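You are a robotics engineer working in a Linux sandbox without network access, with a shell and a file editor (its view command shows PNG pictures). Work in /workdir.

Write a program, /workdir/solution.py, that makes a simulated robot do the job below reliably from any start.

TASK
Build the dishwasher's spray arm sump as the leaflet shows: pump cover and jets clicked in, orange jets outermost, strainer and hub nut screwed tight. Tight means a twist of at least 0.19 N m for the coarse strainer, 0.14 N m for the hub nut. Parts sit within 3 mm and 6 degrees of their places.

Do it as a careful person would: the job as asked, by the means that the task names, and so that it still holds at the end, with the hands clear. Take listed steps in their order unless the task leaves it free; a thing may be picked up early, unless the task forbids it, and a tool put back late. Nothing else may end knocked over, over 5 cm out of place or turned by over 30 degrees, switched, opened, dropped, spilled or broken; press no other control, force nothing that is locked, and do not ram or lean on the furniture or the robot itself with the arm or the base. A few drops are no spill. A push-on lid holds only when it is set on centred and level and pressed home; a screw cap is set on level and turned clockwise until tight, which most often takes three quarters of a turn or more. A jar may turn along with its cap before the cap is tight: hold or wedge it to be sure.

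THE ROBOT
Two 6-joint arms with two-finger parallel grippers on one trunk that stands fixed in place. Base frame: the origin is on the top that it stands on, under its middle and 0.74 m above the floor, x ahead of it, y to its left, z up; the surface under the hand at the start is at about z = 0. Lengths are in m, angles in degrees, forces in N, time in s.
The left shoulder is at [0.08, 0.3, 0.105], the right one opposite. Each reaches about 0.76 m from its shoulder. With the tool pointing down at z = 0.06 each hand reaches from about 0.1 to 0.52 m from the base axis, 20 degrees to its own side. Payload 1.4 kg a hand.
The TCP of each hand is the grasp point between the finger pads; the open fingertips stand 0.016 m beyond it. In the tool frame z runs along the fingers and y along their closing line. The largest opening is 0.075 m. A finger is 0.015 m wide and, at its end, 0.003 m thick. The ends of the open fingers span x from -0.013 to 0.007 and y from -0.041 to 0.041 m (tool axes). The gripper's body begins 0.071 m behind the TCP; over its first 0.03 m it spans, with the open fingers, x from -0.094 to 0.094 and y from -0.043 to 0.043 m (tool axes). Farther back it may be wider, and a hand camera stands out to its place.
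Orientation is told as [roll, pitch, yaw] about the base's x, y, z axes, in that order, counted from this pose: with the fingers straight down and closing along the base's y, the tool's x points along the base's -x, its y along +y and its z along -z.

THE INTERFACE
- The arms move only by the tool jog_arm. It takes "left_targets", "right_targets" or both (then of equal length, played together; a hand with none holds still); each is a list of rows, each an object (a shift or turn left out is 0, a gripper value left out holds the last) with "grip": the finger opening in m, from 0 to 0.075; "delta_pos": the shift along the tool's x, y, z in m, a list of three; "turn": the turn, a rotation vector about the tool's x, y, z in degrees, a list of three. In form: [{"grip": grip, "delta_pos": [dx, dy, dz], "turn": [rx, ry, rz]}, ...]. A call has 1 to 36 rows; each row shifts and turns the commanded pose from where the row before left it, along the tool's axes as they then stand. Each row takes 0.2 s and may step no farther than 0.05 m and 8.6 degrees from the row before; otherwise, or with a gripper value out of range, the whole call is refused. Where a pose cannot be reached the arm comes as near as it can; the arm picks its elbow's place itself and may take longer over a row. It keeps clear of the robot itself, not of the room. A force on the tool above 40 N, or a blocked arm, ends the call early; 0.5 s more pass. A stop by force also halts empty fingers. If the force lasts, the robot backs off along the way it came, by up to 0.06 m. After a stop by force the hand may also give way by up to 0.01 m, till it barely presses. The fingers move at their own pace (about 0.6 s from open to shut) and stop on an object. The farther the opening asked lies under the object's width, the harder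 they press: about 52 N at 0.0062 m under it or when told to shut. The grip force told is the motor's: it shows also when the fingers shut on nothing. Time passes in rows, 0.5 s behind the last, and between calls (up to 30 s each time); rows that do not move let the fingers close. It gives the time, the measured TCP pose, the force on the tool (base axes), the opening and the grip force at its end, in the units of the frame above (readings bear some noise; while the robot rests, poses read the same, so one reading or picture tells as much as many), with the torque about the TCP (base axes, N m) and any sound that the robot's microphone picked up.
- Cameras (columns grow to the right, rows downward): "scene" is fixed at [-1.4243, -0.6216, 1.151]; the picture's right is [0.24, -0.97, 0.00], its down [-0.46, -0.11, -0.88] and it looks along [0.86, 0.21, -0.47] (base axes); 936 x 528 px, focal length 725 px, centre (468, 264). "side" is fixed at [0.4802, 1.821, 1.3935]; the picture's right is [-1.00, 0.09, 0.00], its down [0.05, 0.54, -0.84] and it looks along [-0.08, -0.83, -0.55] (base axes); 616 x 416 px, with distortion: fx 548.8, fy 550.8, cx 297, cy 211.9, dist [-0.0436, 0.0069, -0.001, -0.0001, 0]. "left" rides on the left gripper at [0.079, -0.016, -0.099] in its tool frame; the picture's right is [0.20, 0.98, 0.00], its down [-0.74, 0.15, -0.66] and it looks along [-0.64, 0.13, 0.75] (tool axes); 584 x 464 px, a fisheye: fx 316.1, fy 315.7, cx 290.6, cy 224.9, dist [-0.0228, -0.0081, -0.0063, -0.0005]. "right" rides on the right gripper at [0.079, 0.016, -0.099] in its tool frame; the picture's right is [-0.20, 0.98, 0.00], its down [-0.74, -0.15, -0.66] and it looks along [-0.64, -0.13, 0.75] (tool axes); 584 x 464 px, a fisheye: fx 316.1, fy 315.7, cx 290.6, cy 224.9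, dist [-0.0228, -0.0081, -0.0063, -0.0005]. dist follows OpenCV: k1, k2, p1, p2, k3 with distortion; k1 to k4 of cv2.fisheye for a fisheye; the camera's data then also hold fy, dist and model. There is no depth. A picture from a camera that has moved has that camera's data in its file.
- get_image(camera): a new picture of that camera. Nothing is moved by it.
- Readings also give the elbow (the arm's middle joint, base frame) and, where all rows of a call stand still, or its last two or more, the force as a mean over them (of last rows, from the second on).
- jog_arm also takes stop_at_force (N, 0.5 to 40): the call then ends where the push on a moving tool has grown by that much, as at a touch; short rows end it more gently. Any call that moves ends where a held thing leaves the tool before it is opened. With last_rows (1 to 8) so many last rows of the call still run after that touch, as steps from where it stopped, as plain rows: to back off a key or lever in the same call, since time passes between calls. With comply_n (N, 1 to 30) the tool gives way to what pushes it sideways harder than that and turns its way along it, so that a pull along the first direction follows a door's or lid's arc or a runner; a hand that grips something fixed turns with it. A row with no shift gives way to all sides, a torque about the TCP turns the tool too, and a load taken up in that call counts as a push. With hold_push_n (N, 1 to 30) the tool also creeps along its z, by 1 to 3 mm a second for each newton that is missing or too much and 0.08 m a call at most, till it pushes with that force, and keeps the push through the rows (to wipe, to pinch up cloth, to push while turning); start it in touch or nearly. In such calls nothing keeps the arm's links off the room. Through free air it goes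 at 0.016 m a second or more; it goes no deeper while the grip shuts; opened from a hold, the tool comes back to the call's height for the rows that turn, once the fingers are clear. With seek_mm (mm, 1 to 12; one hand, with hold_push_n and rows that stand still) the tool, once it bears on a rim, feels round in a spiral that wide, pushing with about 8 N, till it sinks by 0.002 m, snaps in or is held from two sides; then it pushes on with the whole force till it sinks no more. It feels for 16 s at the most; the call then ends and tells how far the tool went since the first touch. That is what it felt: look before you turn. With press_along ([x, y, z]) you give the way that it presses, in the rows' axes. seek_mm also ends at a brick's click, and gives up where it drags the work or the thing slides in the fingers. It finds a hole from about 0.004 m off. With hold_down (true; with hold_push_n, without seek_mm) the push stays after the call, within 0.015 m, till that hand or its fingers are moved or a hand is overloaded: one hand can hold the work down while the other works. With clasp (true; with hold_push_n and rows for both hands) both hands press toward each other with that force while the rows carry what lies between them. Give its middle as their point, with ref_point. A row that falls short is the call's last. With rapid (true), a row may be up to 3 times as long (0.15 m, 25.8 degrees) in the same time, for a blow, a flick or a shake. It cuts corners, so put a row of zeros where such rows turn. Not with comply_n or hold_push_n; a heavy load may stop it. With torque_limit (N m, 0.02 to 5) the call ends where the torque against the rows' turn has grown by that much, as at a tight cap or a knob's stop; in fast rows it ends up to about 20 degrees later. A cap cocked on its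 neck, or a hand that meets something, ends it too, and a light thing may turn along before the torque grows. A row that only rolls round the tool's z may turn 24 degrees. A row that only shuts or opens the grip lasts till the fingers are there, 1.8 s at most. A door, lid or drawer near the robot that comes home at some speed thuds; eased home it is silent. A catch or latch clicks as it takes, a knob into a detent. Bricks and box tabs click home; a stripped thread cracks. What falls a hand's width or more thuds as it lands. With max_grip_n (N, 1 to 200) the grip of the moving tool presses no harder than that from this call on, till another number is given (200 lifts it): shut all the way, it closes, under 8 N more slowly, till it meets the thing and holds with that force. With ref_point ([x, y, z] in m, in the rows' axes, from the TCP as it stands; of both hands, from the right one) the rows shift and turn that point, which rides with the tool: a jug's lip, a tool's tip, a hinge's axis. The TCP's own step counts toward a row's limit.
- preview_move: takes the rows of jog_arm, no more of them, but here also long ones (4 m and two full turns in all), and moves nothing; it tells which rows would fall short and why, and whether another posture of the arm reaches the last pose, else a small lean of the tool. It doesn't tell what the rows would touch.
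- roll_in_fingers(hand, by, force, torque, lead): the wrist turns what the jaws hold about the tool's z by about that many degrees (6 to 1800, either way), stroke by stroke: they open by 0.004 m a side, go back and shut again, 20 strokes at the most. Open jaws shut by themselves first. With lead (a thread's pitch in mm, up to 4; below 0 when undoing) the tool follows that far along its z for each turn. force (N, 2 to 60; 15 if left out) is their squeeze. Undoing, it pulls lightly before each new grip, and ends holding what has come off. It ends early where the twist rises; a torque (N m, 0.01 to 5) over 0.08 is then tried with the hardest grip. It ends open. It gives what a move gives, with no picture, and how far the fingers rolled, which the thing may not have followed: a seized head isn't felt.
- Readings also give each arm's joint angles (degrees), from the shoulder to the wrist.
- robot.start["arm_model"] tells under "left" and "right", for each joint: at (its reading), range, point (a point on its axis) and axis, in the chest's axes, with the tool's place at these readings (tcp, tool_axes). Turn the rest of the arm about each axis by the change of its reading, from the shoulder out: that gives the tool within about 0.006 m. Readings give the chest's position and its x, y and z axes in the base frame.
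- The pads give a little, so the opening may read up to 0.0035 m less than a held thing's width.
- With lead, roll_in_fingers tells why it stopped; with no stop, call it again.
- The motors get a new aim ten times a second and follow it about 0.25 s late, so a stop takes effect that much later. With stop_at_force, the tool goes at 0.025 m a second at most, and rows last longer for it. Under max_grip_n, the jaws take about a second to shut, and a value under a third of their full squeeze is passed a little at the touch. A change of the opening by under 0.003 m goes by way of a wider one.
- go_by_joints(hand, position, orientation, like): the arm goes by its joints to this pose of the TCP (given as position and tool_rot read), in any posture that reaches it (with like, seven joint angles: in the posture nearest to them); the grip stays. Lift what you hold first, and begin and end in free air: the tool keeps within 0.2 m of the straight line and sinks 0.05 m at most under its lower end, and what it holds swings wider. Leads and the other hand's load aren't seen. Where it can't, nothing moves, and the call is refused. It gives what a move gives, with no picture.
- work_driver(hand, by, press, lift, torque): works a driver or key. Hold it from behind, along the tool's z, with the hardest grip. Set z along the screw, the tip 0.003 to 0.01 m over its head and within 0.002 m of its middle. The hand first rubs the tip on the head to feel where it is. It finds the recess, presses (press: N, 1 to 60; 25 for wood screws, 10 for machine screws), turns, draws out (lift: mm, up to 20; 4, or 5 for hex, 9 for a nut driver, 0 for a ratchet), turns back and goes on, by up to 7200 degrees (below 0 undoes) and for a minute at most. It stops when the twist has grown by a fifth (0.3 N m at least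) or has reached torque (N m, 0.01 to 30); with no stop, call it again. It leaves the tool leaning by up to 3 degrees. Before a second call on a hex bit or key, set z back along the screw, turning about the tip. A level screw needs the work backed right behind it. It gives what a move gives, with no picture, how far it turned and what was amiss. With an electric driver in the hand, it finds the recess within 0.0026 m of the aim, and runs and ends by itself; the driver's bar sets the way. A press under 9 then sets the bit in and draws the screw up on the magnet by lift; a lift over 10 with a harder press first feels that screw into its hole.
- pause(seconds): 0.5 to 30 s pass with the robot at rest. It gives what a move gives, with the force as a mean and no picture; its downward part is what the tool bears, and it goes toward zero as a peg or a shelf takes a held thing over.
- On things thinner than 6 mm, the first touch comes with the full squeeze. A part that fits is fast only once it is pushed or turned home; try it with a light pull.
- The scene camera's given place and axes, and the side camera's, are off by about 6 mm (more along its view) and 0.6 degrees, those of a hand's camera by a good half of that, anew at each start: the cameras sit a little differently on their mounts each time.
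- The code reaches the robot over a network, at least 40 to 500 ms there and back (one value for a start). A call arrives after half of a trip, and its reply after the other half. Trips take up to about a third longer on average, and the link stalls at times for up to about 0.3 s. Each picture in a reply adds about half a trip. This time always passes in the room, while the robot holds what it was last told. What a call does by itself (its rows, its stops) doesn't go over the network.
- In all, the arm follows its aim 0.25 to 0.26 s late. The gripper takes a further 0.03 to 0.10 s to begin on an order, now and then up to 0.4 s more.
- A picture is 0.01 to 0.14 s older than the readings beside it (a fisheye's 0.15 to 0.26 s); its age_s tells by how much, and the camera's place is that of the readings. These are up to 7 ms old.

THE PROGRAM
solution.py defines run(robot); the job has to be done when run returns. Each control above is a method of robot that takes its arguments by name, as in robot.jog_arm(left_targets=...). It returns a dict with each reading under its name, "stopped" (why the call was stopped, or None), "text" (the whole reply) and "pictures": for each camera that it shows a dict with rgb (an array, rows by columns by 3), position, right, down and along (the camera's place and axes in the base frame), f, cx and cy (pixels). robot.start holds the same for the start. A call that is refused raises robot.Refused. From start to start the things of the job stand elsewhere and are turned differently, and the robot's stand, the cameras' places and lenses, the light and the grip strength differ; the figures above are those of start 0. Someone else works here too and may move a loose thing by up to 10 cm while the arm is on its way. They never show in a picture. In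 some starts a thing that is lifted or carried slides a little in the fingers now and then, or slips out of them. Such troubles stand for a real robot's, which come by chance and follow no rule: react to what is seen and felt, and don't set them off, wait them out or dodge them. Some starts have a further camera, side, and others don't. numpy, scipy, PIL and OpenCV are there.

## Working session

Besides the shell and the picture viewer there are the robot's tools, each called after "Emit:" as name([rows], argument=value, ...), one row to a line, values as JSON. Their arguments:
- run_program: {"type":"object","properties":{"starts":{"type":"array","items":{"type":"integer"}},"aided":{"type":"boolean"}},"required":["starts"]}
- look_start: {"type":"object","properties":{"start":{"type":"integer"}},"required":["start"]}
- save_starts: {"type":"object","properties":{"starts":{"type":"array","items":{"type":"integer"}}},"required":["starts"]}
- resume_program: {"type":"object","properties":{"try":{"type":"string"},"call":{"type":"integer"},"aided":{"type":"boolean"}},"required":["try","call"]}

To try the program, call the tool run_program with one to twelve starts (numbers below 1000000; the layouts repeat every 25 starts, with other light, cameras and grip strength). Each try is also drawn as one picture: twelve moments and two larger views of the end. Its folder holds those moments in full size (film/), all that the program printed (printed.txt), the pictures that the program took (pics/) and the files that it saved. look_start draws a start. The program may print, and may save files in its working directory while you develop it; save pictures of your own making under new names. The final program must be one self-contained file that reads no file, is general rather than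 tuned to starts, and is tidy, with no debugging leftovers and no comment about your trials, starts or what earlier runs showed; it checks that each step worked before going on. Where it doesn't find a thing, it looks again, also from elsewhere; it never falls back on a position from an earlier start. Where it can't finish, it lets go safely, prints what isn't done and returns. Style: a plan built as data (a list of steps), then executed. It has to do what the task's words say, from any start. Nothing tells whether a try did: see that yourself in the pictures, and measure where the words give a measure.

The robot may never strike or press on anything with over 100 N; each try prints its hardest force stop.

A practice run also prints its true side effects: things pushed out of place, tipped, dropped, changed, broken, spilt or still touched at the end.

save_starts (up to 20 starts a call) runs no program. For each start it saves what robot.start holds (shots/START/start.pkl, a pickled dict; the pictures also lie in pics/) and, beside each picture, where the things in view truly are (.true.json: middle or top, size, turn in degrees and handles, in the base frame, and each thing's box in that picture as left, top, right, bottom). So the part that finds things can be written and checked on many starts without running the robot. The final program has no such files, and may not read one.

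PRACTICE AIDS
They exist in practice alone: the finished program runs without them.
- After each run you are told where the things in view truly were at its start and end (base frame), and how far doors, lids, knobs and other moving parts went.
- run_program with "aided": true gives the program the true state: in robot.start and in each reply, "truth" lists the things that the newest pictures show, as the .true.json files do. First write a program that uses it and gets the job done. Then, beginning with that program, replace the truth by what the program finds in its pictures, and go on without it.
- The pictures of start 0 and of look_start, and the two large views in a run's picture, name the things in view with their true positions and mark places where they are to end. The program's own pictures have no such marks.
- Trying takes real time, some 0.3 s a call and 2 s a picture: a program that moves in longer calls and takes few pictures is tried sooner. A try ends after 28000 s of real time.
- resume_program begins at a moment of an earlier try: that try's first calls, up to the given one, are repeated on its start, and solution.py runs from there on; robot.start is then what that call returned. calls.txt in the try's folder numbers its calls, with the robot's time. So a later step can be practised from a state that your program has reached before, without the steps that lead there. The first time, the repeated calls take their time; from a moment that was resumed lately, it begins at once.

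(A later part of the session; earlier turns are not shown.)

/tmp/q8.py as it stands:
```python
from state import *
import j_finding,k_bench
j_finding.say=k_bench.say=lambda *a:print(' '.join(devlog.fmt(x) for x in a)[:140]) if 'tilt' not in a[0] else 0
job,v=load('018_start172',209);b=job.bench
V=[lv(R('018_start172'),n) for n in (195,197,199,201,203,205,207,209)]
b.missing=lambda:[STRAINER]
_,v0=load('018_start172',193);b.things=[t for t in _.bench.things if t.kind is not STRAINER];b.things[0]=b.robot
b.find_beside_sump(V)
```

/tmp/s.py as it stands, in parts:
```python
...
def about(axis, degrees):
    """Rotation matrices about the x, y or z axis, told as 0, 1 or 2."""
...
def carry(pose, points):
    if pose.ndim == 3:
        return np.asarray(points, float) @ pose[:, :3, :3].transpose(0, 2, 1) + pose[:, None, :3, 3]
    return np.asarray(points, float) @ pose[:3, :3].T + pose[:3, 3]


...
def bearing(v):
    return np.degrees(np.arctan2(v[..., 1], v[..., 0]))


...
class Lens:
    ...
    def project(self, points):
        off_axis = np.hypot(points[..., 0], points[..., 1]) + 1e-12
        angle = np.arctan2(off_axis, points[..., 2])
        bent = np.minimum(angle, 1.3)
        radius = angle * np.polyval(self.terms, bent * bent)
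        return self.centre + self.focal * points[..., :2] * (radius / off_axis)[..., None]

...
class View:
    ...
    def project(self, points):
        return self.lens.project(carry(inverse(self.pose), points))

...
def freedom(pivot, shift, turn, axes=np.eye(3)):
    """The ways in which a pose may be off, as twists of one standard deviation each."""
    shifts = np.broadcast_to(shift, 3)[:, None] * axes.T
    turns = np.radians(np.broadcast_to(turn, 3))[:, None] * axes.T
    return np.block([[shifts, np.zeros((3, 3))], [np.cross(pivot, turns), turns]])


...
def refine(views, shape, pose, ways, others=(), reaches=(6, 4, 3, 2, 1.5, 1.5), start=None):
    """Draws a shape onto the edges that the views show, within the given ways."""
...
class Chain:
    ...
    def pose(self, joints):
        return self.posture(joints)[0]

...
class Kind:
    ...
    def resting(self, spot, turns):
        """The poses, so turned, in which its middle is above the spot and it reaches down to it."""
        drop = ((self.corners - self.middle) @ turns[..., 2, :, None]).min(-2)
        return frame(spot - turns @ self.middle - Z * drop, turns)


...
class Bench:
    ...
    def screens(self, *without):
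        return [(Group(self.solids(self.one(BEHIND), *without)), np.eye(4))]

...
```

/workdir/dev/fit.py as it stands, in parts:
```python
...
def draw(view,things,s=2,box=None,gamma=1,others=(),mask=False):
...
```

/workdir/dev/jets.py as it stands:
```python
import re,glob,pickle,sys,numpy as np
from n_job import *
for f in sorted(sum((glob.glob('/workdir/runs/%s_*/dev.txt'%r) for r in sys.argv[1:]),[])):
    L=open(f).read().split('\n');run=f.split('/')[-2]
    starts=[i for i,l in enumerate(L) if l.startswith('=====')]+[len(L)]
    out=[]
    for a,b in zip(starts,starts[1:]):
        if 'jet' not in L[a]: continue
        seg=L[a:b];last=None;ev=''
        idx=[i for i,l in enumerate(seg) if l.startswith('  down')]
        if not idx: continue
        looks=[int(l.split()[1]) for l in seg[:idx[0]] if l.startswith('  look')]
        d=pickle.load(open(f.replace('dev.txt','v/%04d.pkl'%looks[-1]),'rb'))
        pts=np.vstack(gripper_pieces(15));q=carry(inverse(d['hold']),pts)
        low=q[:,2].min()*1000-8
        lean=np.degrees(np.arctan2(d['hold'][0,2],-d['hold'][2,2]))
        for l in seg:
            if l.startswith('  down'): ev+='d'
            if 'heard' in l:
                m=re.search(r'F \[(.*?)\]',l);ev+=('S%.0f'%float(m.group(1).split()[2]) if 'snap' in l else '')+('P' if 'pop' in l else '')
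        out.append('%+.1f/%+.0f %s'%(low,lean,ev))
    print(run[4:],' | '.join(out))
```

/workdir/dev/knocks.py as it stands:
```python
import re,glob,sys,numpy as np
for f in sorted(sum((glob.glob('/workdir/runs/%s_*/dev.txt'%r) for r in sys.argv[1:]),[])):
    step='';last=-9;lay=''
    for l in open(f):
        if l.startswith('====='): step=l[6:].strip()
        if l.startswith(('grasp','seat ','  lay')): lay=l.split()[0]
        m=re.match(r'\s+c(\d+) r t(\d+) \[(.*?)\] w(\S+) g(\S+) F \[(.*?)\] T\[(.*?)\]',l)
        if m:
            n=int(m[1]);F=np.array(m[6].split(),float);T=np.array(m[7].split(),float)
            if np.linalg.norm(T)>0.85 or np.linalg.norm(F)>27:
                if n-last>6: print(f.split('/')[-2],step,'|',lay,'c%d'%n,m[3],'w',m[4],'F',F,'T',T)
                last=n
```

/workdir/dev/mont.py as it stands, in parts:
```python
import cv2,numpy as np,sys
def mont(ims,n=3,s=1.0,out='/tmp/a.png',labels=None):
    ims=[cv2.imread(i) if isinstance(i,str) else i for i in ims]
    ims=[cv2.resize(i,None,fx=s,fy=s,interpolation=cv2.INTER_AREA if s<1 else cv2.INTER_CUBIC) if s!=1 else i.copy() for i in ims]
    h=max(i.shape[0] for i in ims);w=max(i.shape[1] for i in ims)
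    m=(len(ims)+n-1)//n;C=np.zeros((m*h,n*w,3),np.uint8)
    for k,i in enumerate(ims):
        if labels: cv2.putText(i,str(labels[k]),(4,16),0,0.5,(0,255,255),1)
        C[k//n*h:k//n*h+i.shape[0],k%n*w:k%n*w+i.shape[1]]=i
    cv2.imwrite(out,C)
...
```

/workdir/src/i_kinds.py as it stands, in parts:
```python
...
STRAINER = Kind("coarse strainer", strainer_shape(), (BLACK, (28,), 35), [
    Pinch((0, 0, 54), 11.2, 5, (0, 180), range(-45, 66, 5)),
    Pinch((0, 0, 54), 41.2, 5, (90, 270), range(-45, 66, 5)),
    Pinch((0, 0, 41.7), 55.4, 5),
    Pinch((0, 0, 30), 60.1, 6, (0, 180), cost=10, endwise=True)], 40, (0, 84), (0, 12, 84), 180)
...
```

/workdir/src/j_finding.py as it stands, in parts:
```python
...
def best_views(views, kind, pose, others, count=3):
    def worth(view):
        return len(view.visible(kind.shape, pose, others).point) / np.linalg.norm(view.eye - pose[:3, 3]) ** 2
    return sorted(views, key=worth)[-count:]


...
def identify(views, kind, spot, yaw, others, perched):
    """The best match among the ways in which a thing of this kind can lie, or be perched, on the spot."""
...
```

```bash
cd /workdir && cat dev/vw.py; grep -n "def draw" -A22 dev/fit.py; sed -n '/^def refine/,/^def distinct/p' src/d_matching.py; grep -E "^  look (20[3-9]) " runs/018_start172/dev.txt | cut -c1-150
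```

```text
"""vw.py run n n n ... : draws the believed things on logged views"""
from fit import *
from i_kinds import *
import i_kinds
from mont import mont
KINDS={k.name:k for k in vars(i_kinds).values() if isinstance(k,Kind)}
def R(s): return glob.glob('/workdir/runs/%s*'%s)[0]
def things(v): return [Thing(KINDS[n],p,pl) if n in KINDS else None for n,p,pl in v.d['things']]
def show(v,s=1.3,plain=False,box=None,gamma=.8):
    T=things(v);h=v.d['held']
    sol=[t.solid for i,t in enumerate(T) if t and i!=h]
    im=draw(v,[] if plain else [(Group(sol),np.eye(4))],s,gamma=gamma)
    if h is not None and not plain:
        f=v.free.copy();v.free[:]=True;cover_up(v,[carry(v.d['tool'],p) for p in gripper_pieces(round(v.d['opening']/MM))])
        e=v.visible(*T[h].solid,[(Group(sol),np.eye(4))]);v.free=f
        if len(e.point):
            for p in v.project(carry(T[h].pose,e.point)): cv2.circle(im,tuple(int(round(((q+.5)*s-.5)*16)) for q in p),16,(255,0,255),-1,cv2.LINE_AA,4)
    if box: im=im[int(box[1]*s):int(box[3]*s),int(box[0]*s):int(box[2]*s)]
    return np.ascontiguousarray(im)
if __name__=='__main__':
    r=R(sys.argv[1]);a=sys.argv[2:];plain='p' in a;zoom='z' in a;ns=[int(x) for x in a if x.isdigit()]
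    mont([show(lv(r,n),2.4 if zoom else 1.15,plain,(170,70,420,290) if zoom else None) for n in ns],3 if zoom and len(ns)>4 else 2,labels=ns)
43:def draw(view,things,s=2,box=None,gamma=1,others=(),mask=False):
44-    im=view.rgb[...,::-1].copy()
45-    if gamma!=1: im=(255*(im/255.)**gamma).astype(np.uint8)
46-    if mask: im[~view.free]=im[~view.free]//2+np.array([60,0,60],np.uint8)
47-    im=cv2.resize(im,None,fx=s,fy=s,interpolation=cv2.INTER_CUBIC)
48-    for shape,pose in things:
49-        e=view.visible(shape,pose,others)
50-        if not len(e.point): continue
51-        px,nr=view.trace(e,pose);of,cl=view.find(px,nr,e.paint,1.5)
52-        for p,o,c in zip(px,of,cl):
53-            cv2.circle(im,tuple(int(round(((q+.5)*s-.5)*16)) for q in p),18,(0,255,0) if c>.2 and abs(o)<1 else (0,0,255),-1,cv2.LINE_AA,4)
54-    if box is not None:
55-        x0,y0,x1,y1=[int(max(0,b)*s) for b in box];im=im[y0:y1,x0:x1]
56-    return np.ascontiguousarray(im)
57-DOWN=np.diag([-1.,1,-1])
58-def tool(r,h): return frame(r[h+'_position'],Rotation.from_euler('xyz',r[h+'_tool_rot'],degrees=True).as_matrix()@DOWN)
59-from c_gripper import *
60-def cover_up(v,p): v.free=v.beside(p)
61-def mount_of(pic,r,h):
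62-    v=View(pic);v.pose=inverse(tool(r,h))@v.pose
63-    m=search(v,finger_shape(r[h+'_gripper_width']),np.eye(4),freedom(v.eye,.004,.3))
64-    return inverse(m.pose)@v.pose
65-def views(n,start):
def refine(views, shape, pose, ways, others=(), reaches=(6, 4, 3, 2, 1.5, 1.5), start=None):
    """Draws a shape onto the edges that the views show, within the given ways."""
    amounts = np.zeros(len(ways)) if start is None else start.copy()
    found = total = 0
    for reach in reaches:
        now = screw(amounts @ ways) @ pose
        slopes, offsets, clarities = [np.zeros((0, len(ways)))], [[]], [[]]
        for view in views:
            edges = view.visible(shape, now, others)
            if len(edges.point):
                pixels, normals = view.trace(edges, now)
                offset, clarity = view.find(pixels, normals, edges.paint, reach)
                motion = pixel_motion(view, carry(now, edges.point), ways)
                slopes.append((motion * normals).sum(2).T)
                offsets.append(offset)
                clarities.append(clarity)
        slope, offset, clarity = map(np.concatenate, (slopes, offsets, clarities))
        step, left = np.zeros(len(ways)), offset
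        for _ in range(4):
            weight = clarity / (1 + (left / (0.45 * reach)) ** 2) ** 2 / (0.6 * reach) ** 2
            stiffness = slope.T @ (slope * weight[:, None]) + np.eye(len(ways))
            step = np.linalg.solve(stiffness, slope.T @ (weight * offset) - amounts)
            left = offset - slope @ step
        amounts += step
        found, total = (np.minimum(2 * clarity, 1) * np.exp(-left ** 2 / 2)).sum(), len(left)
    spread = np.linalg.cholesky(np.linalg.inv(stiffness)).T @ ways
    return Match(screw(amounts @ ways) @ pose, found / max(total, 1), found, spread)


def search(view, shape, pose, ways, others=(), keep=4):
    """Like refine, but for a first guess that may be many pixels off."""
    edges = view.visible(shape, pose, others)
    if len(edges.point) < 10:
        return Match(pose, 0, 0, ways)
    edges = Edges(*(column[::len(column) // 300 + 1] for column in edges))
    pixels, normals = view.trace(edges, pose)
    motion = pixel_motion(view, carry(pose, edges.point), ways)
    across = (motion * normals).sum(2)
    sizes, axes = np.linalg.eigh(across @ across.T / len(pixels))
    random = np.random.default_rng(0)
    amounts = np.zeros((1, len(ways)))
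    for scatter, blur, count, survivors in ((99, 4, 1500, 30), (4, 2.5, 1200, 30), (2, 1.5, 900, 30)):
        widths = np.minimum(1.2, scatter / np.sqrt(np.maximum(sizes, 1e-9)))
        noise = random.normal(size=(count, len(ways))) * widths @ axes.T
        amounts = np.vstack([amounts, amounts[np.arange(count) % len(amounts)] + noise])
        moved = pixels + np.tensordot(amounts, motion, 1)
        tone = cv2.GaussianBlur(view.tone, (0, 0), blur)
        change = sample(tone, moved - blur * normals) - sample(tone, moved + blur * normals)
        drop = contrast(change, edges.paint) * view.shows(moved)
        score = (drop / (np.abs(drop) + 0.15)).sum(1) - 0.5 * (amounts ** 2).sum(1)
        amounts = distinct(amounts[np.argsort(-score)[:300]], across, blur / 2, survivors)
    matches = [refine([view], shape, pose, ways, others, (4, 3, 2, 1.5, 1.5), start)
               for start in distinct(amounts, across, 3, keep)]
    return max(matches, key=lambda match: match.count)


def distinct(amounts, across, apart, count):
  look 203 0.59 126 moved [-0.7 -2.9 0.1] [-0.4 -0.1 -0.2] resid [-0.2 -0.8 -0.0] 
  look 205 0.60 81 moved [1.0 0.9 -1.6] [0.4 0.1 0.1] resid [0.4 0.2 -0.5] 
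  look 207 0.78 45 moved [0.9 0.6 0.0] [0.1 -0.1 0.1] resid [0.1 0.0 -0.1] 
  look 209 1.00 42 moved [0.5 0.5 -0.4] [0.1 -0.1 0.1] resid [-0.1 0.1 0.0] 
```

```bash
cd /workdir && cat >> /tmp/q8.py <<'E'
from j_finding import *
spot=np.array([.4775,-.48,.018]);oth=b.screens()
BV=best_views(V,STRAINER,STRAINER.resting(spot,about(2,0)),oth)
m=identify(V,STRAINER,spot,0,oth,False);print(m.support,m.count,carry(m.pose,STRAINER.middle)*1000,bearing(m.pose[:3,0]),[V.index(x) for x in BV])
ims=[]
for x in BV:
    c=x.project(carry(m.pose,STRAINER.middle));ims.append(cv2.resize(draw(x,[(STRAINER.shape,m.pose)],5,(c[0]-45,c[1]-45,c[0]+45,c[1]+45),.6,oth),(450,450)))
    s=refine([x],STRAINER.shape,m.pose,freedom(carry(m.pose,STRAINER.middle),.004,(1,1,10)),oth);print(s.support,s.count,carry(s.pose,STRAINER.middle)*1000,bearing(s.pose[:3,0]))
cv2.imwrite('/tmp/a.png',np.hstack(ims))
E
dev/py /tmp/q8.py | tail -4
```

```text
0.4980172309043546 153.88732434944558 [ 476.4 -478.2   46.8] -115.41169089723604 [3, 4, 5]
0.7444014844262457 29.03165789262358 [ 476.8 -478.5   47.3] -116.2506926892585
0.7361035412023825 86.86021786188114 [ 475.6 -482.3   50. ] -121.58186824118424
0.7259935251926438 105.26906115293335 [ 475.6 -478.    47.5] -122.14182750915191
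```

View /tmp/a.png

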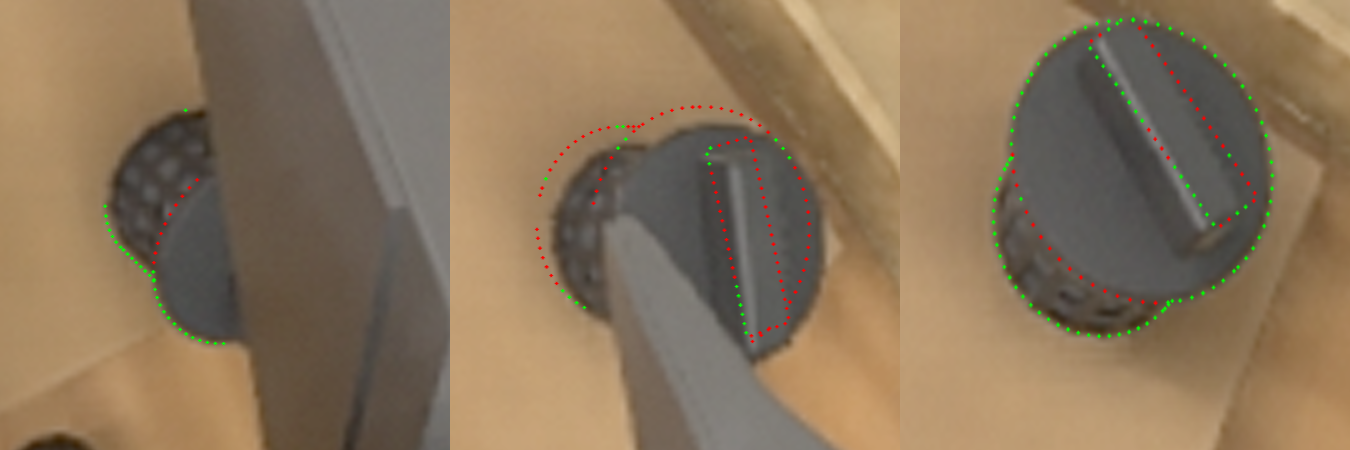

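```bash
cd /workdir && cp -r src old/src_021
```

```text
(no output)
```

Emit:
run_program(starts=[143,135,138,145,176,129,133,140,142,141,197,139], aided=true)

```text
start 143: the program ran to its end; ended at 1521 s after 933 calls; force stops 0; side effects: none; picture: runs/021_start143/film.png
truly, at the start (base frame, m): pump impeller middle [0.183, -0.508, 0.012], turned 16.0 degrees; check valve middle [0.323, -0.5, 0.035], turned -90.0 degrees; steel screen middle [0.373, 0.195, 0.039], turned 0.0 degrees; fine filter middle [0.481, -0.36, 0.049], turned -90.0 degrees; thrust washer middle [0.263, -0.498, 0.028], turned -90.0 degrees; new spray arm middle [0.196, -0.05, 0.023], turned 136.0 degrees; pump cover middle [0.487, -0.558, 0.014], turned -54.0 degrees; coarse strainer middle [0.478, -0.46, 0.049], turned -90.0 degrees; drive jet middle [0.265, -0.403, 0.033], turned -90.0 degrees; wash jet middle [0.323, -0.355, 0.033], turned -90.0 degrees; wash jet middle [0.323, -0.451, 0.033], turned -90.0 degrees; wash jet middle [0.265, -0.355, 0.033], turned -90.0 degrees; wash jet middle [0.265, -0.451, 0.033], turned -90.0 degrees; drive jet middle [0.323, -0.403, 0.033], turned -90.0 degrees; steel brush cup middle [0.253, -0.61, 0.043], turned 0.0 degrees; dish towel middle [0.511, 0.316, 0.022], its own corners [[0.38, 0.371, 0.003], [0.47, 0.332, 0.001], [0.645, 0.288, 0.002], [0.508, 0.222, 0.0]], 22% lying open
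truly, at the end (base frame, m): pump impeller middle [0.434, -0.227, 0.038], turned 41.0 degrees; steel screen middle [0.429, -0.158, 0.081], turned -90.0 degrees; fine filter middle [0.418, -0.085, 0.057], turned 0.0 degrees; new spray arm middle [0.462, -0.16, 0.124], turned 91.0 degrees; coarse strainer middle [0.419, -0.085, 0.079], turned -34.0 degrees; hub nut middle [0.461, -0.159, 0.144], turned -42.0 degrees; drive jet middle [0.464, -0.292, 0.135], turned -42.0 degrees; wash jet middle [0.463, -0.212, 0.135], turned -57.0 degrees; wash jet middle [0.464, -0.252, 0.135], turned -36.0 degrees; wash jet middle [0.461, -0.108, 0.136], turned 37.0 degrees; dishwasher sump middle [0.429, -0.159, 0.083], turned -90.0 degrees; small soap bottle middle [0.338, -0.615, 0.059], turned -90.0 degrees; sump board middle [0.372, -0.14, 0.017], turned -90.0 degrees; steel brush cup middle [0.253, -0.61, 0.043], turned 0.0 degrees; dish towel middle [0.511, 0.315, 0.02], its own corners [[0.38, 0.371, 0.003], [0.47, 0.332, 0.001], [0.645, 0.288, 0.002], [0.507, 0.222, 0.0]], 22% lying open; spray arm sump leaflet middle [0.643, -0.125, 0.133], turned -90.0 degrees
click the pump cover: the fine filter has been moved
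click the pump cover: the arm was stopped: it would meet itself
screw the coarse strainer: the coarse strainer is not where it was
The sump is built.

start 135: the program ran to its end; ended at 1540 s after 874 calls; force stops 0; side effects: none; picture: runs/021_start135/film.png
truly, at the start (base frame, m): pump impeller middle [0.398, -0.425, 0.03], turned -90.0 degrees; check valve middle [0.323, -0.5, 0.035], turned -90.0 degrees; steel screen middle [0.373, 0.195, 0.039], turned 0.0 degrees; fine filter middle [0.481, -0.36, 0.049], turned -90.0 degrees; thrust washer middle [0.263, -0.498, 0.028], turned -90.0 degrees; new spray arm middle [0.179, -0.157, 0.008], turned 94.0 degrees; pump cover middle [0.382, -0.497, 0.032], turned -173.0 degrees; coarse strainer middle [0.491, -0.589, 0.026], turned -164.0 degrees; hub nut middle [0.198, -0.412, 0.011], turned 15.0 degrees; drive jet middle [0.265, -0.403, 0.033], turned -90.0 degrees; wash jet middle [0.323, -0.355, 0.033], turned -90.0 degrees; wash jet middle [0.323, -0.451, 0.033], turned -90.0 degrees; wash jet middle [0.265, -0.355, 0.033], turned -90.0 degrees; wash jet middle [0.265, -0.451, 0.033], turned -90.0 degrees; drive jet middle [0.323, -0.403, 0.033], turned -90.0 degrees; steel brush cup middle [0.253, -0.61, 0.043], turned 0.0 degrees
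truly, at the end (base frame, m): pump impeller middle [0.435, -0.228, 0.038], turned -99.0 degrees; steel screen middle [0.429, -0.16, 0.081], turned -90.0 degrees; fine filter middle [0.42, -0.086, 0.058], turned -68.0 degrees; new spray arm middle [0.462, -0.161, 0.125], turned 88.0 degrees; pump cover middle [0.435, -0.228, 0.043], turned 138.0 degrees; coarse strainer middle [0.42, -0.086, 0.079], turned -131.0 degrees; hub nut middle [0.462, -0.16, 0.144], turned 41.0 degrees; drive jet middle [0.466, -0.029, 0.136], turned -54.0 degrees; wash jet middle [0.459, -0.252, 0.136], turned 2.0 degrees; wash jet middle [0.464, -0.109, 0.136], turned -132.0 degrees; wash jet middle [0.465, -0.069, 0.136], turned 44.0 degrees; wash jet middle [0.46, -0.213, 0.136], turned -126.0 degrees; drive jet middle [0.458, -0.292, 0.135], turned 3.0 degrees; dishwasher sump middle [0.43, -0.16, 0.083], turned -90.0 degrees; small soap bottle middle [0.338, -0.615, 0.059], turned -90.0 degrees; sump board middle [0.373, -0.14, 0.018], turned -90.0 degrees
The sump is built.

start 138: the program ran to its end; ended at 693 s after 191 calls; force stops 0; side effects: sump screen is still touched; picture: runs/021_start138/film.png
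truly, at the start (base frame, m): pump impeller middle [0.38, -0.454, 0.03], turned 39.0 degrees; check valve middle [0.323, -0.5, 0.035], turned -90.0 degrees; steel screen middle [0.373, 0.195, 0.039], turned 0.0 degrees; fine filter middle [0.481, -0.36, 0.049], turned -90.0 degrees; thrust washer middle [0.263, -0.498, 0.028], turned -90.0 degrees; new spray arm middle [0.191, -0.181, 0.008], turned -88.0 degrees; pump cover middle [0.391, -0.345, 0.032], turned -90.0 degrees; coarse strainer middle [0.441, -0.604, 0.026], turned -148.0 degrees; hub nut middle [0.36, -0.554, 0.016], turned 174.0 degrees; drive jet middle [0.265, -0.403, 0.033], turned -90.0 degrees; wash jet middle [0.323, -0.355, 0.033], turned -90.0 degrees; wash jet middle [0.323, -0.451, 0.033], turned -90.0 degrees; wash jet middle [0.265, -0.355, 0.033], turned -90.0 degrees; wash jet middle [0.265, -0.451, 0.033], turned -90.0 degrees; drive jet middle [0.323, -0.403, 0.033], turned -90.0 degrees; steel brush cup middle [0.253, -0.61, 0.043], turned 0.0 degrees
truly, at the end (base frame, m): pump impeller middle [0.194, -0.238, 0.038], turned -167.0 degrees; check valve middle [0.246, -0.179, 0.049], turned 67.0 degrees; steel screen middle [0.434, -0.262, 0.215], turned 19.0 degrees; fine filter middle [0.481, -0.361, 0.049], turned -90.0 degrees; thrust washer middle [0.263, -0.498, 0.028], turned -90.0 degrees; new spray arm middle [0.188, -0.183, 0.008], turned -93.0 degrees; pump cover middle [0.195, -0.239, 0.043], turned -162.0 degrees; coarse strainer middle [0.441, -0.604, 0.026], turned -148.0 degrees; hub nut middle [0.36, -0.554, 0.016], turned 174.0 degrees; drive jet middle [0.265, -0.403, 0.033], turned -90.0 degrees; wash jet middle [0.324, -0.355, 0.033], turned -90.0 degrees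; wash jet middle [0.323, -0.451, 0.033], turned -90.0 degrees; wash jet middle [0.266, -0.355, 0.033], turned -90.0 degrees; wash jet middle [0.265, -0.451, 0.033], turned -90.0 degrees; drive jet middle [0.323, -0.403, 0.033], turned -90.0 degrees; dishwasher sump middle [0.256, -0.218, 0.088], turned -166.0 degrees
insert the steel screen: the sump has been moved
insert the steel screen: the sump is nowhere to be seen
insert the steel screen: the sump is nowhere to be seen
insert the steel screen: the sump is nowhere to be seen
insert the steel screen: the sump is nowhere to be seen
insert the steel screen: the sump is nowhere to be seen
insert the steel screen: the sump is nowhere to be seen
insert the steel screen: the sump is nowhere to be seen
Not done: insert the steel screen; insert the fine filter; screw the coarse strainer; insert the thrust washer; insert the spray arm; screw the hub nut; align the spray arm; click the blue jet; click the blue jet; align the spray arm; click the blue jet; click the blue jet; align the spray arm; click the orange jet; click the orange jet; align the spray arm
While withdrawing: the arm cannot reach that far

start 145: the program ran to its end; ended at 1358 s after 809 calls; force stops 0; side effects: none; picture: runs/021_start145/film.png
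truly, at the start (base frame, m): pump impeller middle [0.202, -0.533, 0.012], turned 78.0 degrees; check valve middle [0.323, -0.5, 0.035], turned -90.0 degrees; steel screen middle [0.373, 0.195, 0.039], turned 0.0 degrees; fine filter middle [0.481, -0.36, 0.049], turned -90.0 degrees; thrust washer middle [0.263, -0.498, 0.028], turned -90.0 degrees; new spray arm middle [0.25, -0.184, 0.026], turned 106.0 degrees; pump cover middle [0.408, -0.41, 0.032], turned 174.0 degrees; coarse strainer middle [0.432, -0.596, 0.027], turned -2.0 degrees; hub nut middle [0.18, -0.41, 0.011], turned -131.0 degrees; drive jet middle [0.265, -0.403, 0.033], turned -90.0 degrees; wash jet middle [0.323, -0.355, 0.033], turned -90.0 degrees; wash jet middle [0.323, -0.451, 0.033], turned -90.0 degrees; wash jet middle [0.265, -0.355, 0.033], turned -90.0 degrees; wash jet middle [0.265, -0.451, 0.033], turned -90.0 degrees; drive jet middle [0.323, -0.403, 0.033], turned -90.0 degrees; steel brush cup middle [0.253, -0.61, 0.043], turned 0.0 degrees
truly, at the end (base frame, m): steel screen middle [0.43, -0.16, 0.081], turned -90.0 degrees; fine filter middle [0.42, -0.086, 0.057], turned -78.0 degrees; new spray arm middle [0.462, -0.16, 0.124], turned 90.0 degrees; pump cover middle [0.435, -0.227, 0.042], turned 174.0 degrees; coarse strainer middle [0.421, -0.085, 0.079], turned 165.0 degrees; hub nut middle [0.463, -0.16, 0.144], turned -129.0 degrees; drive jet middle [0.463, -0.028, 0.136], turned 18.0 degrees; wash jet middle [0.462, -0.252, 0.135], turned -56.0 degrees; wash jet middle [0.463, -0.108, 0.135], turned -74.0 degrees; wash jet middle [0.463, -0.068, 0.136], turned -115.0 degrees; wash jet middle [0.462, -0.212, 0.135], turned 26.0 degrees; drive jet middle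 [0.462, -0.292, 0.135], turned -28.0 degrees; small soap bottle middle [0.338, -0.615, 0.059], turned -90.0 degrees; dishwasher sump middle [0.431, -0.16, 0.083], turned -90.0 degrees; steel brush cup middle [0.253, -0.61, 0.043], turned 0.0 degrees; sump board middle [0.373, -0.14, 0.017], turned -90.0 degrees
The sump is built.

start 176: the program ran to its end; ended at 1694 s after 936 calls; force stops 0; side effects: none; picture: runs/021_start176/film.png
truly, at the start (base frame, m): pump impeller middle [0.432, -0.427, 0.03], turned 22.0 degrees; check valve middle [0.323, -0.5, 0.035], turned -90.0 degrees; steel screen middle [0.373, 0.195, 0.039], turned 0.0 degrees; fine filter middle [0.481, -0.36, 0.049], turned -90.0 degrees; thrust washer middle [0.263, -0.498, 0.028], turned -90.0 degrees; new spray arm middle [0.273, -0.17, 0.026], turned -90.0 degrees; pump cover middle [0.188, -0.217, 0.014], turned 115.0 degrees; coarse strainer middle [0.492, -0.608, 0.026], turned 156.0 degrees; hub nut middle [0.165, -0.515, 0.011], turned 80.0 degrees; drive jet middle [0.265, -0.403, 0.033], turned -90.0 degrees; wash jet middle [0.323, -0.355, 0.033], turned -90.0 degrees; wash jet middle [0.323, -0.451, 0.033], turned -90.0 degrees; wash jet middle [0.265, -0.355, 0.033], turned -90.0 degrees; wash jet middle [0.265, -0.451, 0.033], turned -90.0 degrees; drive jet middle [0.323, -0.403, 0.033], turned -90.0 degrees; steel brush cup middle [0.253, -0.61, 0.043], turned 0.0 degrees
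truly, at the end (base frame, m): pump impeller middle [0.435, -0.228, 0.038], turned 15.0 degrees; steel screen middle [0.43, -0.161, 0.081], turned -90.0 degrees; fine filter middle [0.421, -0.085, 0.057], turned -77.0 degrees; new spray arm middle [0.463, -0.16, 0.124], turned -92.0 degrees; pump cover middle [0.436, -0.227, 0.043], turned 29.0 degrees; coarse strainer middle [0.421, -0.085, 0.079], turned 165.0 degrees; hub nut middle [0.463, -0.16, 0.144], turned -40.0 degrees; drive jet middle [0.467, -0.028, 0.136], turned 81.0 degrees; wash jet middle [0.465, -0.108, 0.136], turned 2.0 degrees; wash jet middle [0.462, -0.212, 0.135], turned 26.0 degrees; wash jet middle [0.466, -0.068, 0.136], turned 22.0 degrees; wash jet middle [0.461, -0.252, 0.135], turned 15.0 degrees; drive jet middle [0.46, -0.292, 0.135], turned 3.0 degrees; small soap bottle middle [0.338, -0.615, 0.059], turned -90.0 degrees; dishwasher sump middle [0.431, -0.16, 0.083], turned -90.0 degrees; steel brush cup middle [0.253, -0.61, 0.043], turned 0.0 degrees
screw the coarse strainer: the coarse strainer is not where it was
The sump is built.

start 129: the program ran to its end; ended at 1491 s after 875 calls; force stops 0; side effects: none; picture: runs/021_start129/film.png
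truly, at the start (base frame, m): pump impeller middle [0.207, -0.422, 0.02], turned 83.0 degrees; check valve middle [0.323, -0.5, 0.035], turned -90.0 degrees; steel screen middle [0.373, 0.195, 0.039], turned 0.0 degrees; fine filter middle [0.481, -0.36, 0.049], turned -90.0 degrees; thrust washer middle [0.263, -0.498, 0.028], turned -90.0 degrees; new spray arm middle [0.239, -0.124, 0.026], turned 57.0 degrees; pump cover middle [0.391, -0.345, 0.032], turned -90.0 degrees; coarse strainer middle [0.497, -0.6, 0.027], turned -175.0 degrees; hub nut middle [0.444, -0.439, 0.029], turned -137.0 degrees; drive jet middle [0.265, -0.403, 0.033], turned -90.0 degrees; wash jet middle [0.323, -0.355, 0.033], turned -90.0 degrees; wash jet middle [0.323, -0.451, 0.033], turned -90.0 degrees; wash jet middle [0.265, -0.355, 0.033], turned -90.0 degrees; wash jet middle [0.265, -0.451, 0.033], turned -90.0 degrees; drive jet middle [0.323, -0.403, 0.033], turned -90.0 degrees; steel brush cup middle [0.253, -0.61, 0.043], turned 0.0 degrees
truly, at the end (base frame, m): pump impeller middle [0.435, -0.227, 0.038], turned -162.0 degrees; steel screen middle [0.43, -0.159, 0.081], turned -91.0 degrees; fine filter middle [0.42, -0.086, 0.057], turned -3.0 degrees; new spray arm middle [0.462, -0.159, 0.124], turned 89.0 degrees; pump cover middle [0.435, -0.227, 0.043], turned -93.0 degrees; coarse strainer middle [0.42, -0.085, 0.079], turned -104.0 degrees; hub nut middle [0.462, -0.159, 0.144], turned -62.0 degrees; drive jet middle [0.466, -0.027, 0.136], turned -63.0 degrees; wash jet middle [0.46, -0.251, 0.135], turned -1.0 degrees; wash jet middle [0.463, -0.107, 0.136], turned 1.0 degrees; wash jet middle [0.465, -0.067, 0.136], turned 17.0 degrees; wash jet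 middle [0.461, -0.211, 0.135], turned 11.0 degrees; drive jet middle [0.459, -0.291, 0.135], turned -1.0 degrees; small soap bottle middle [0.338, -0.615, 0.059], turned -90.0 degrees; dishwasher sump middle [0.43, -0.159, 0.083], turned -90.0 degrees; steel brush cup middle [0.253, -0.61, 0.043], turned 0.0 degrees
insert the fine filter: the fine filter is not where it was
insert the thrust washer: the thrust washer cannot be set in as it is held
The sump is built.

start 133: the program ran to its end; ended at 1390 s after 852 calls; force stops 0; side effects: none; picture: runs/021_start133/film.png
truly, at the start (base frame, m): pump impeller middle [0.482, -0.562, 0.012], turned 46.0 degrees; check valve middle [0.323, -0.5, 0.035], turned -90.0 degrees; steel screen middle [0.373, 0.195, 0.039], turned 0.0 degrees; fine filter middle [0.481, -0.36, 0.049], turned -90.0 degrees; thrust washer middle [0.263, -0.498, 0.028], turned -90.0 degrees; new spray arm middle [0.186, -0.142, 0.019], turned 104.0 degrees; pump cover middle [0.403, -0.38, 0.032], turned -98.0 degrees; coarse strainer middle [0.383, -0.513, 0.049], turned -21.0 degrees; hub nut middle [0.201, -0.412, 0.011], turned 59.0 degrees; drive jet middle [0.265, -0.403, 0.033], turned -90.0 degrees; wash jet middle [0.323, -0.355, 0.033], turned -90.0 degrees; wash jet middle [0.323, -0.451, 0.033], turned -90.0 degrees; wash jet middle [0.265, -0.355, 0.033], turned -90.0 degrees; wash jet middle [0.265, -0.451, 0.033], turned -90.0 degrees; drive jet middle [0.323, -0.403, 0.033], turned -90.0 degrees; steel brush cup middle [0.253, -0.61, 0.043], turned 0.0 degrees
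truly, at the end (base frame, m): steel screen middle [0.428, -0.159, 0.081], turned -90.0 degrees; fine filter middle [0.419, -0.085, 0.057], turned -109.0 degrees; new spray arm middle [0.462, -0.159, 0.124], turned -92.0 degrees; pump cover middle [0.435, -0.227, 0.043], turned -71.0 degrees; coarse strainer middle [0.42, -0.085, 0.079], turned 77.0 degrees; hub nut middle [0.462, -0.16, 0.144], turned 80.0 degrees; drive jet middle [0.467, -0.027, 0.136], turned 30.0 degrees; wash jet middle [0.466, -0.067, 0.136], turned 59.0 degrees; wash jet middle [0.464, -0.107, 0.136], turned -145.0 degrees; wash jet middle [0.459, -0.251, 0.135], turned -27.0 degrees; wash jet middle [0.461, -0.211, 0.135], turned 0.0 degrees; drive jet middle [0.458, -0.291, 0.135], turned -14.0 degrees; dishwasher sump middle [0.43, -0.159, 0.083], turned -90.0 degrees; small soap bottle middle [0.338, -0.615, 0.059], turned -90.0 degrees; sump board middle [0.373, -0.14, 0.017], turned -90.0 degrees; steel brush cup middle [0.253, -0.61, 0.043], turned 0.0 degrees
The sump is built.

start 140: the program ran to its end; ended at 255 s after 192 calls; force stops 0; side effects: none; picture: runs/021_start140/film.png
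truly, at the start (base frame, m): pump impeller middle [0.209, -0.314, 0.02], turned 148.0 degrees; check valve middle [0.323, -0.5, 0.035], turned -90.0 degrees; steel screen middle [0.373, 0.195, 0.039], turned 0.0 degrees; fine filter middle [0.481, -0.36, 0.049], turned -90.0 degrees; thrust washer middle [0.263, -0.498, 0.028], turned -90.0 degrees; new spray arm middle [0.273, -0.17, 0.026], turned -90.0 degrees; pump cover middle [0.18, -0.376, 0.014], turned -174.0 degrees; coarse strainer middle [0.453, -0.567, 0.031], turned 2.0 degrees; hub nut middle [0.447, -0.49, 0.029], turned 95.0 degrees; drive jet middle [0.265, -0.403, 0.033], turned -90.0 degrees; wash jet middle [0.323, -0.355, 0.033], turned -90.0 degrees; wash jet middle [0.323, -0.451, 0.033], turned -90.0 degrees; wash jet middle [0.265, -0.355, 0.033], turned -90.0 degrees; wash jet middle [0.265, -0.451, 0.033], turned -90.0 degrees; drive jet middle [0.323, -0.403, 0.033], turned -90.0 degrees; steel brush cup middle [0.253, -0.61, 0.043], turned 0.0 degrees
truly, at the end (base frame, m): pump impeller middle [0.209, -0.314, 0.02], turned 148.0 degrees; check valve middle [0.391, -0.162, 0.045], turned 127.0 degrees; steel screen middle [0.373, 0.195, 0.039], turned 0.0 degrees; fine filter middle [0.481, -0.36, 0.049], turned -90.0 degrees; thrust washer middle [0.263, -0.498, 0.028], turned -90.0 degrees; new spray arm middle [0.273, -0.17, 0.026], turned -90.0 degrees; pump cover middle [0.18, -0.376, 0.014], turned -174.0 degrees; coarse strainer middle [0.453, -0.567, 0.031], turned 2.0 degrees; hub nut middle [0.447, -0.49, 0.029], turned 95.0 degrees; drive jet middle [0.265, -0.403, 0.033], turned -90.0 degrees; wash jet middle [0.323, -0.355, 0.033], turned -90.0 degrees; wash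 jet middle [0.323, -0.451, 0.033], turned -90.0 degrees; wash jet middle [0.265, -0.355, 0.033], turned -90.0 degrees; wash jet middle [0.265, -0.451, 0.033], turned -90.0 degrees; drive jet middle [0.323, -0.403, 0.033], turned -90.0 degrees; dishwasher sump middle [0.431, -0.16, 0.083], turned -90.0 degrees
insert the impeller: the impeller cannot be taken hold of where it lies
insert the impeller: the impeller cannot be taken hold of where it lies
insert the impeller: the impeller cannot be taken hold of where it lies
insert the impeller: the impeller cannot be taken hold of where it lies
insert the impeller: the impeller cannot be taken hold of where it lies
insert the impeller: the impeller cannot be taken hold of where it lies
insert the impeller: the impeller cannot be taken hold of where it lies
insert the impeller: the impeller cannot be taken hold of where it lies
Not done: insert the impeller; click the pump cover; insert the steel screen; insert the fine filter; screw the coarse strainer; insert the thrust washer; insert the spray arm; screw the hub nut; align the spray arm; click the blue jet; click the blue jet; align the spray arm; click the blue jet; click the blue jet; align the spray arm; click the orange jet; click the orange jet; align the spray arm

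start 142: the program ran to its end; ended at 144 s after 77 calls; force stops 0; side effects: none; picture: runs/021_start142/film.png
truly, at the start (base frame, m): pump impeller middle [0.427, -0.579, 0.012], turned -70.0 degrees; check valve middle [0.323, -0.5, 0.035], turned -90.0 degrees; steel screen middle [0.373, 0.195, 0.039], turned 0.0 degrees; fine filter middle [0.481, -0.36, 0.049], turned -90.0 degrees; thrust washer middle [0.263, -0.498, 0.028], turned -90.0 degrees; new spray arm middle [0.273, -0.17, 0.026], turned -90.0 degrees; pump cover middle [0.17, -0.213, 0.014], turned -11.0 degrees; coarse strainer middle [0.424, -0.46, 0.049], turned -100.0 degrees; hub nut middle [0.197, -0.495, 0.016], turned 67.0 degrees; drive jet middle [0.265, -0.403, 0.033], turned -90.0 degrees; wash jet middle [0.323, -0.355, 0.033], turned -90.0 degrees; wash jet middle [0.323, -0.451, 0.033], turned -90.0 degrees; wash jet middle [0.265, -0.355, 0.033], turned -90.0 degrees; wash jet middle [0.265, -0.451, 0.033], turned -90.0 degrees; drive jet middle [0.323, -0.403, 0.033], turned -90.0 degrees; steel brush cup middle [0.253, -0.61, 0.043], turned 0.0 degrees
truly, at the end (base frame, m): pump impeller middle [0.426, -0.578, 0.012], turned -63.0 degrees; check valve middle [0.392, -0.163, 0.045], turned 169.0 degrees; steel screen middle [0.373, 0.195, 0.039], turned 0.0 degrees; fine filter middle [0.481, -0.36, 0.049], turned -90.0 degrees; thrust washer middle [0.263, -0.498, 0.028], turned -90.0 degrees; new spray arm middle [0.273, -0.17, 0.026], turned -90.0 degrees; pump cover middle [0.17, -0.213, 0.014], turned -11.0 degrees; coarse strainer middle [0.424, -0.46, 0.049], turned -100.0 degrees; hub nut middle [0.197, -0.495, 0.016], turned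 67.0 degrees; drive jet middle [0.265, -0.403, 0.033], turned -90.0 degrees; wash jet middle [0.323, -0.355, 0.033], turned -90.0 degrees; wash jet middle [0.323, -0.451, 0.033], turned -90.0 degrees; wash jet middle [0.265, -0.355, 0.033], turned -90.0 degrees; wash jet middle [0.265, -0.451, 0.033], turned -90.0 degrees; drive jet middle [0.323, -0.403, 0.033], turned -90.0 degrees; small soap bottle middle [0.338, -0.615, 0.059], turned -90.0 degrees
insert the impeller: the arm cannot reach that far
insert the impeller: the arm cannot reach that far
insert the impeller: the arm cannot reach that far
insert the impeller: the arm cannot reach that far
insert the impeller: the arm cannot reach that far
insert the impeller: the arm cannot reach that far
insert the impeller: the arm cannot reach that far
insert the impeller: the arm cannot reach that far
Not done: insert the impeller; click the pump cover; insert the steel screen; insert the fine filter; screw the coarse strainer; insert the thrust washer; insert the spray arm; screw the hub nut; align the spray arm; click the blue jet; click the blue jet; align the spray arm; click the blue jet; click the blue jet; align the spray arm; click the orange jet; click the orange jet; align the spray arm

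start 141: the program ran to its end; ended at 1517 s after 815 calls; force stops 0; side effects: none; picture: runs/021_start141/film.png
truly, at the start (base frame, m): pump impeller middle [0.203, -0.239, 0.02], turned 132.0 degrees; check valve middle [0.323, -0.5, 0.035], turned -90.0 degrees; steel screen middle [0.373, 0.195, 0.039], turned 0.0 degrees; fine filter middle [0.481, -0.36, 0.049], turned -90.0 degrees; thrust washer middle [0.263, -0.498, 0.028], turned -90.0 degrees; new spray arm middle [0.273, -0.17, 0.026], turned -90.0 degrees; pump cover middle [0.389, -0.414, 0.032], turned 100.0 degrees; coarse strainer middle [0.49, -0.502, 0.049], turned -168.0 degrees; hub nut middle [0.204, -0.52, 0.011], turned -49.0 degrees; drive jet middle [0.265, -0.403, 0.033], turned -90.0 degrees; wash jet middle [0.323, -0.355, 0.033], turned -90.0 degrees; wash jet middle [0.323, -0.451, 0.033], turned -90.0 degrees; wash jet middle [0.265, -0.355, 0.033], turned -90.0 degrees; wash jet middle [0.265, -0.451, 0.033], turned -90.0 degrees; drive jet middle [0.323, -0.403, 0.033], turned -90.0 degrees; steel brush cup middle [0.253, -0.61, 0.043], turned 0.0 degrees
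truly, at the end (base frame, m): pump impeller middle [0.435, -0.228, 0.038], turned -131.0 degrees; check valve middle [0.391, -0.163, 0.045], turned 101.0 degrees; steel screen middle [0.431, -0.161, 0.081], turned -90.0 degrees; fine filter middle [0.422, -0.085, 0.057], turned -92.0 degrees; thrust washer middle [0.463, -0.159, 0.114], turned -55.0 degrees; new spray arm middle [0.463, -0.16, 0.124], turned -92.0 degrees; pump cover middle [0.435, -0.227, 0.043], turned 38.0 degrees; coarse strainer middle [0.421, -0.085, 0.079], turned 153.0 degrees; hub nut middle [0.463, -0.16, 0.144], turned -5.0 degrees; drive jet middle [0.466, -0.028, 0.136], turned 11.0 degrees; wash jet middle [0.46, -0.252, 0.135], turned 17.0 degrees; wash jet middle [0.464, -0.108, 0.136], turned -82.0 degrees; wash jet middle [0.465, -0.068, 0.136], turned 11.0 degrees; wash jet middle [0.462, -0.212, 0.135], turned 14.0 degrees; drive jet middle [0.459, -0.292, 0.135], turned 5.0 degrees; dishwasher sump middle [0.431, -0.16, 0.083], turned -90.0 degrees
The sump is built.

start 197: the program ran to its end; ended at 1403 s after 834 calls; force stops 0; side effects: none; picture: runs/021_start197/film.png
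truly, at the start (base frame, m): pump impeller middle [0.195, -0.506, 0.012], turned 164.0 degrees; check valve middle [0.323, -0.5, 0.035], turned -90.0 degrees; steel screen middle [0.373, 0.195, 0.039], turned 0.0 degrees; fine filter middle [0.481, -0.36, 0.049], turned -90.0 degrees; thrust washer middle [0.263, -0.498, 0.028], turned -90.0 degrees; new spray arm middle [0.204, -0.158, 0.022], turned 111.0 degrees; pump cover middle [0.196, -0.358, 0.023], turned 49.0 degrees; coarse strainer middle [0.454, -0.466, 0.049], turned -115.0 degrees; hub nut middle [0.416, -0.571, 0.011], turned 112.0 degrees; drive jet middle [0.265, -0.403, 0.033], turned -90.0 degrees; wash jet middle [0.323, -0.355, 0.033], turned -90.0 degrees; wash jet middle [0.323, -0.451, 0.033], turned -90.0 degrees; wash jet middle [0.265, -0.355, 0.033], turned -90.0 degrees; wash jet middle [0.265, -0.451, 0.033], turned -90.0 degrees; drive jet middle [0.323, -0.403, 0.033], turned -90.0 degrees; steel brush cup middle [0.253, -0.61, 0.043], turned 0.0 degrees
truly, at the end (base frame, m): steel screen middle [0.429, -0.159, 0.081], turned -90.0 degrees; fine filter middle [0.42, -0.086, 0.057], turned -78.0 degrees; new spray arm middle [0.463, -0.16, 0.124], turned 88.0 degrees; pump cover middle [0.436, -0.228, 0.043], turned -129.0 degrees; coarse strainer middle [0.421, -0.086, 0.079], turned -13.0 degrees; hub nut middle [0.463, -0.16, 0.144], turned -154.0 degrees; drive jet middle [0.467, -0.028, 0.136], turned -39.0 degrees; wash jet middle [0.46, -0.252, 0.135], turned -145.0 degrees; wash jet middle [0.464, -0.108, 0.136], turned -61.0 degrees; wash jet middle [0.466, -0.068, 0.136], turned -17.0 degrees; wash jet middle [0.461, -0.212, 0.135], turned 19.0 degrees; drive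 jet middle [0.458, -0.292, 0.135], turned 4.0 degrees; small soap bottle middle [0.338, -0.615, 0.059], turned -90.0 degrees; dishwasher sump middle [0.431, -0.16, 0.083], turned -90.0 degrees; steel brush cup middle [0.253, -0.61, 0.043], turned 0.0 degrees; sump board middle [0.373, -0.14, 0.017], turned -90.0 degrees
insert the impeller: the impeller is not where it was
The sump is built.

start 139: the program ran to its end; ended at 1430 s after 826 calls; force stops 0; side effects: none; picture: runs/021_start139/film.png
truly, at the start (base frame, m): pump impeller middle [0.207, -0.459, 0.02], turned 107.0 degrees; check valve middle [0.323, -0.5, 0.035], turned -90.0 degrees; steel screen middle [0.373, 0.195, 0.039], turned 0.0 degrees; fine filter middle [0.481, -0.36, 0.049], turned -90.0 degrees; thrust washer middle [0.263, -0.498, 0.028], turned -90.0 degrees; new spray arm middle [0.196, -0.082, 0.022], turned 116.0 degrees; pump cover middle [0.391, -0.345, 0.032], turned -90.0 degrees; coarse strainer middle [0.454, -0.561, 0.031], turned 167.0 degrees; hub nut middle [0.432, -0.433, 0.029], turned 114.0 degrees; drive jet middle [0.265, -0.403, 0.033], turned -90.0 degrees; wash jet middle [0.323, -0.355, 0.033], turned -90.0 degrees; wash jet middle [0.323, -0.451, 0.033], turned -90.0 degrees; wash jet middle [0.265, -0.355, 0.033], turned -90.0 degrees; wash jet middle [0.265, -0.451, 0.033], turned -90.0 degrees; drive jet middle [0.323, -0.403, 0.033], turned -90.0 degrees; steel brush cup middle [0.253, -0.61, 0.043], turned 0.0 degrees
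truly, at the end (base frame, m): steel screen middle [0.43, -0.16, 0.081], turned -90.0 degrees; fine filter middle [0.42, -0.087, 0.057], turned -76.0 degrees; new spray arm middle [0.463, -0.161, 0.124], turned 88.0 degrees; pump cover middle [0.435, -0.229, 0.043], turned -59.0 degrees; coarse strainer middle [0.421, -0.087, 0.079], turned -100.0 degrees; hub nut middle [0.463, -0.161, 0.144], turned 175.0 degrees; drive jet middle [0.468, -0.029, 0.136], turned 46.0 degrees; wash jet middle [0.459, -0.253, 0.135], turned -2.0 degrees; wash jet middle [0.465, -0.109, 0.136], turned 2.0 degrees; wash jet middle [0.466, -0.069, 0.136], turned -65.0 degrees; wash jet middle [0.461, -0.213, 0.135], turned 12.0 degrees; drive jet middle [0.458, -0.293, 0.135], turned -105.0 degrees; small soap bottle middle [0.338, -0.615, 0.059], turned -90.0 degrees; dishwasher sump middle [0.431, -0.161, 0.083], turned -90.0 degrees; steel brush cup middle [0.253, -0.61, 0.043], turned 0.0 degrees; sump board middle [0.373, -0.14, 0.017], turned -90.0 degrees
The sump is built.
```

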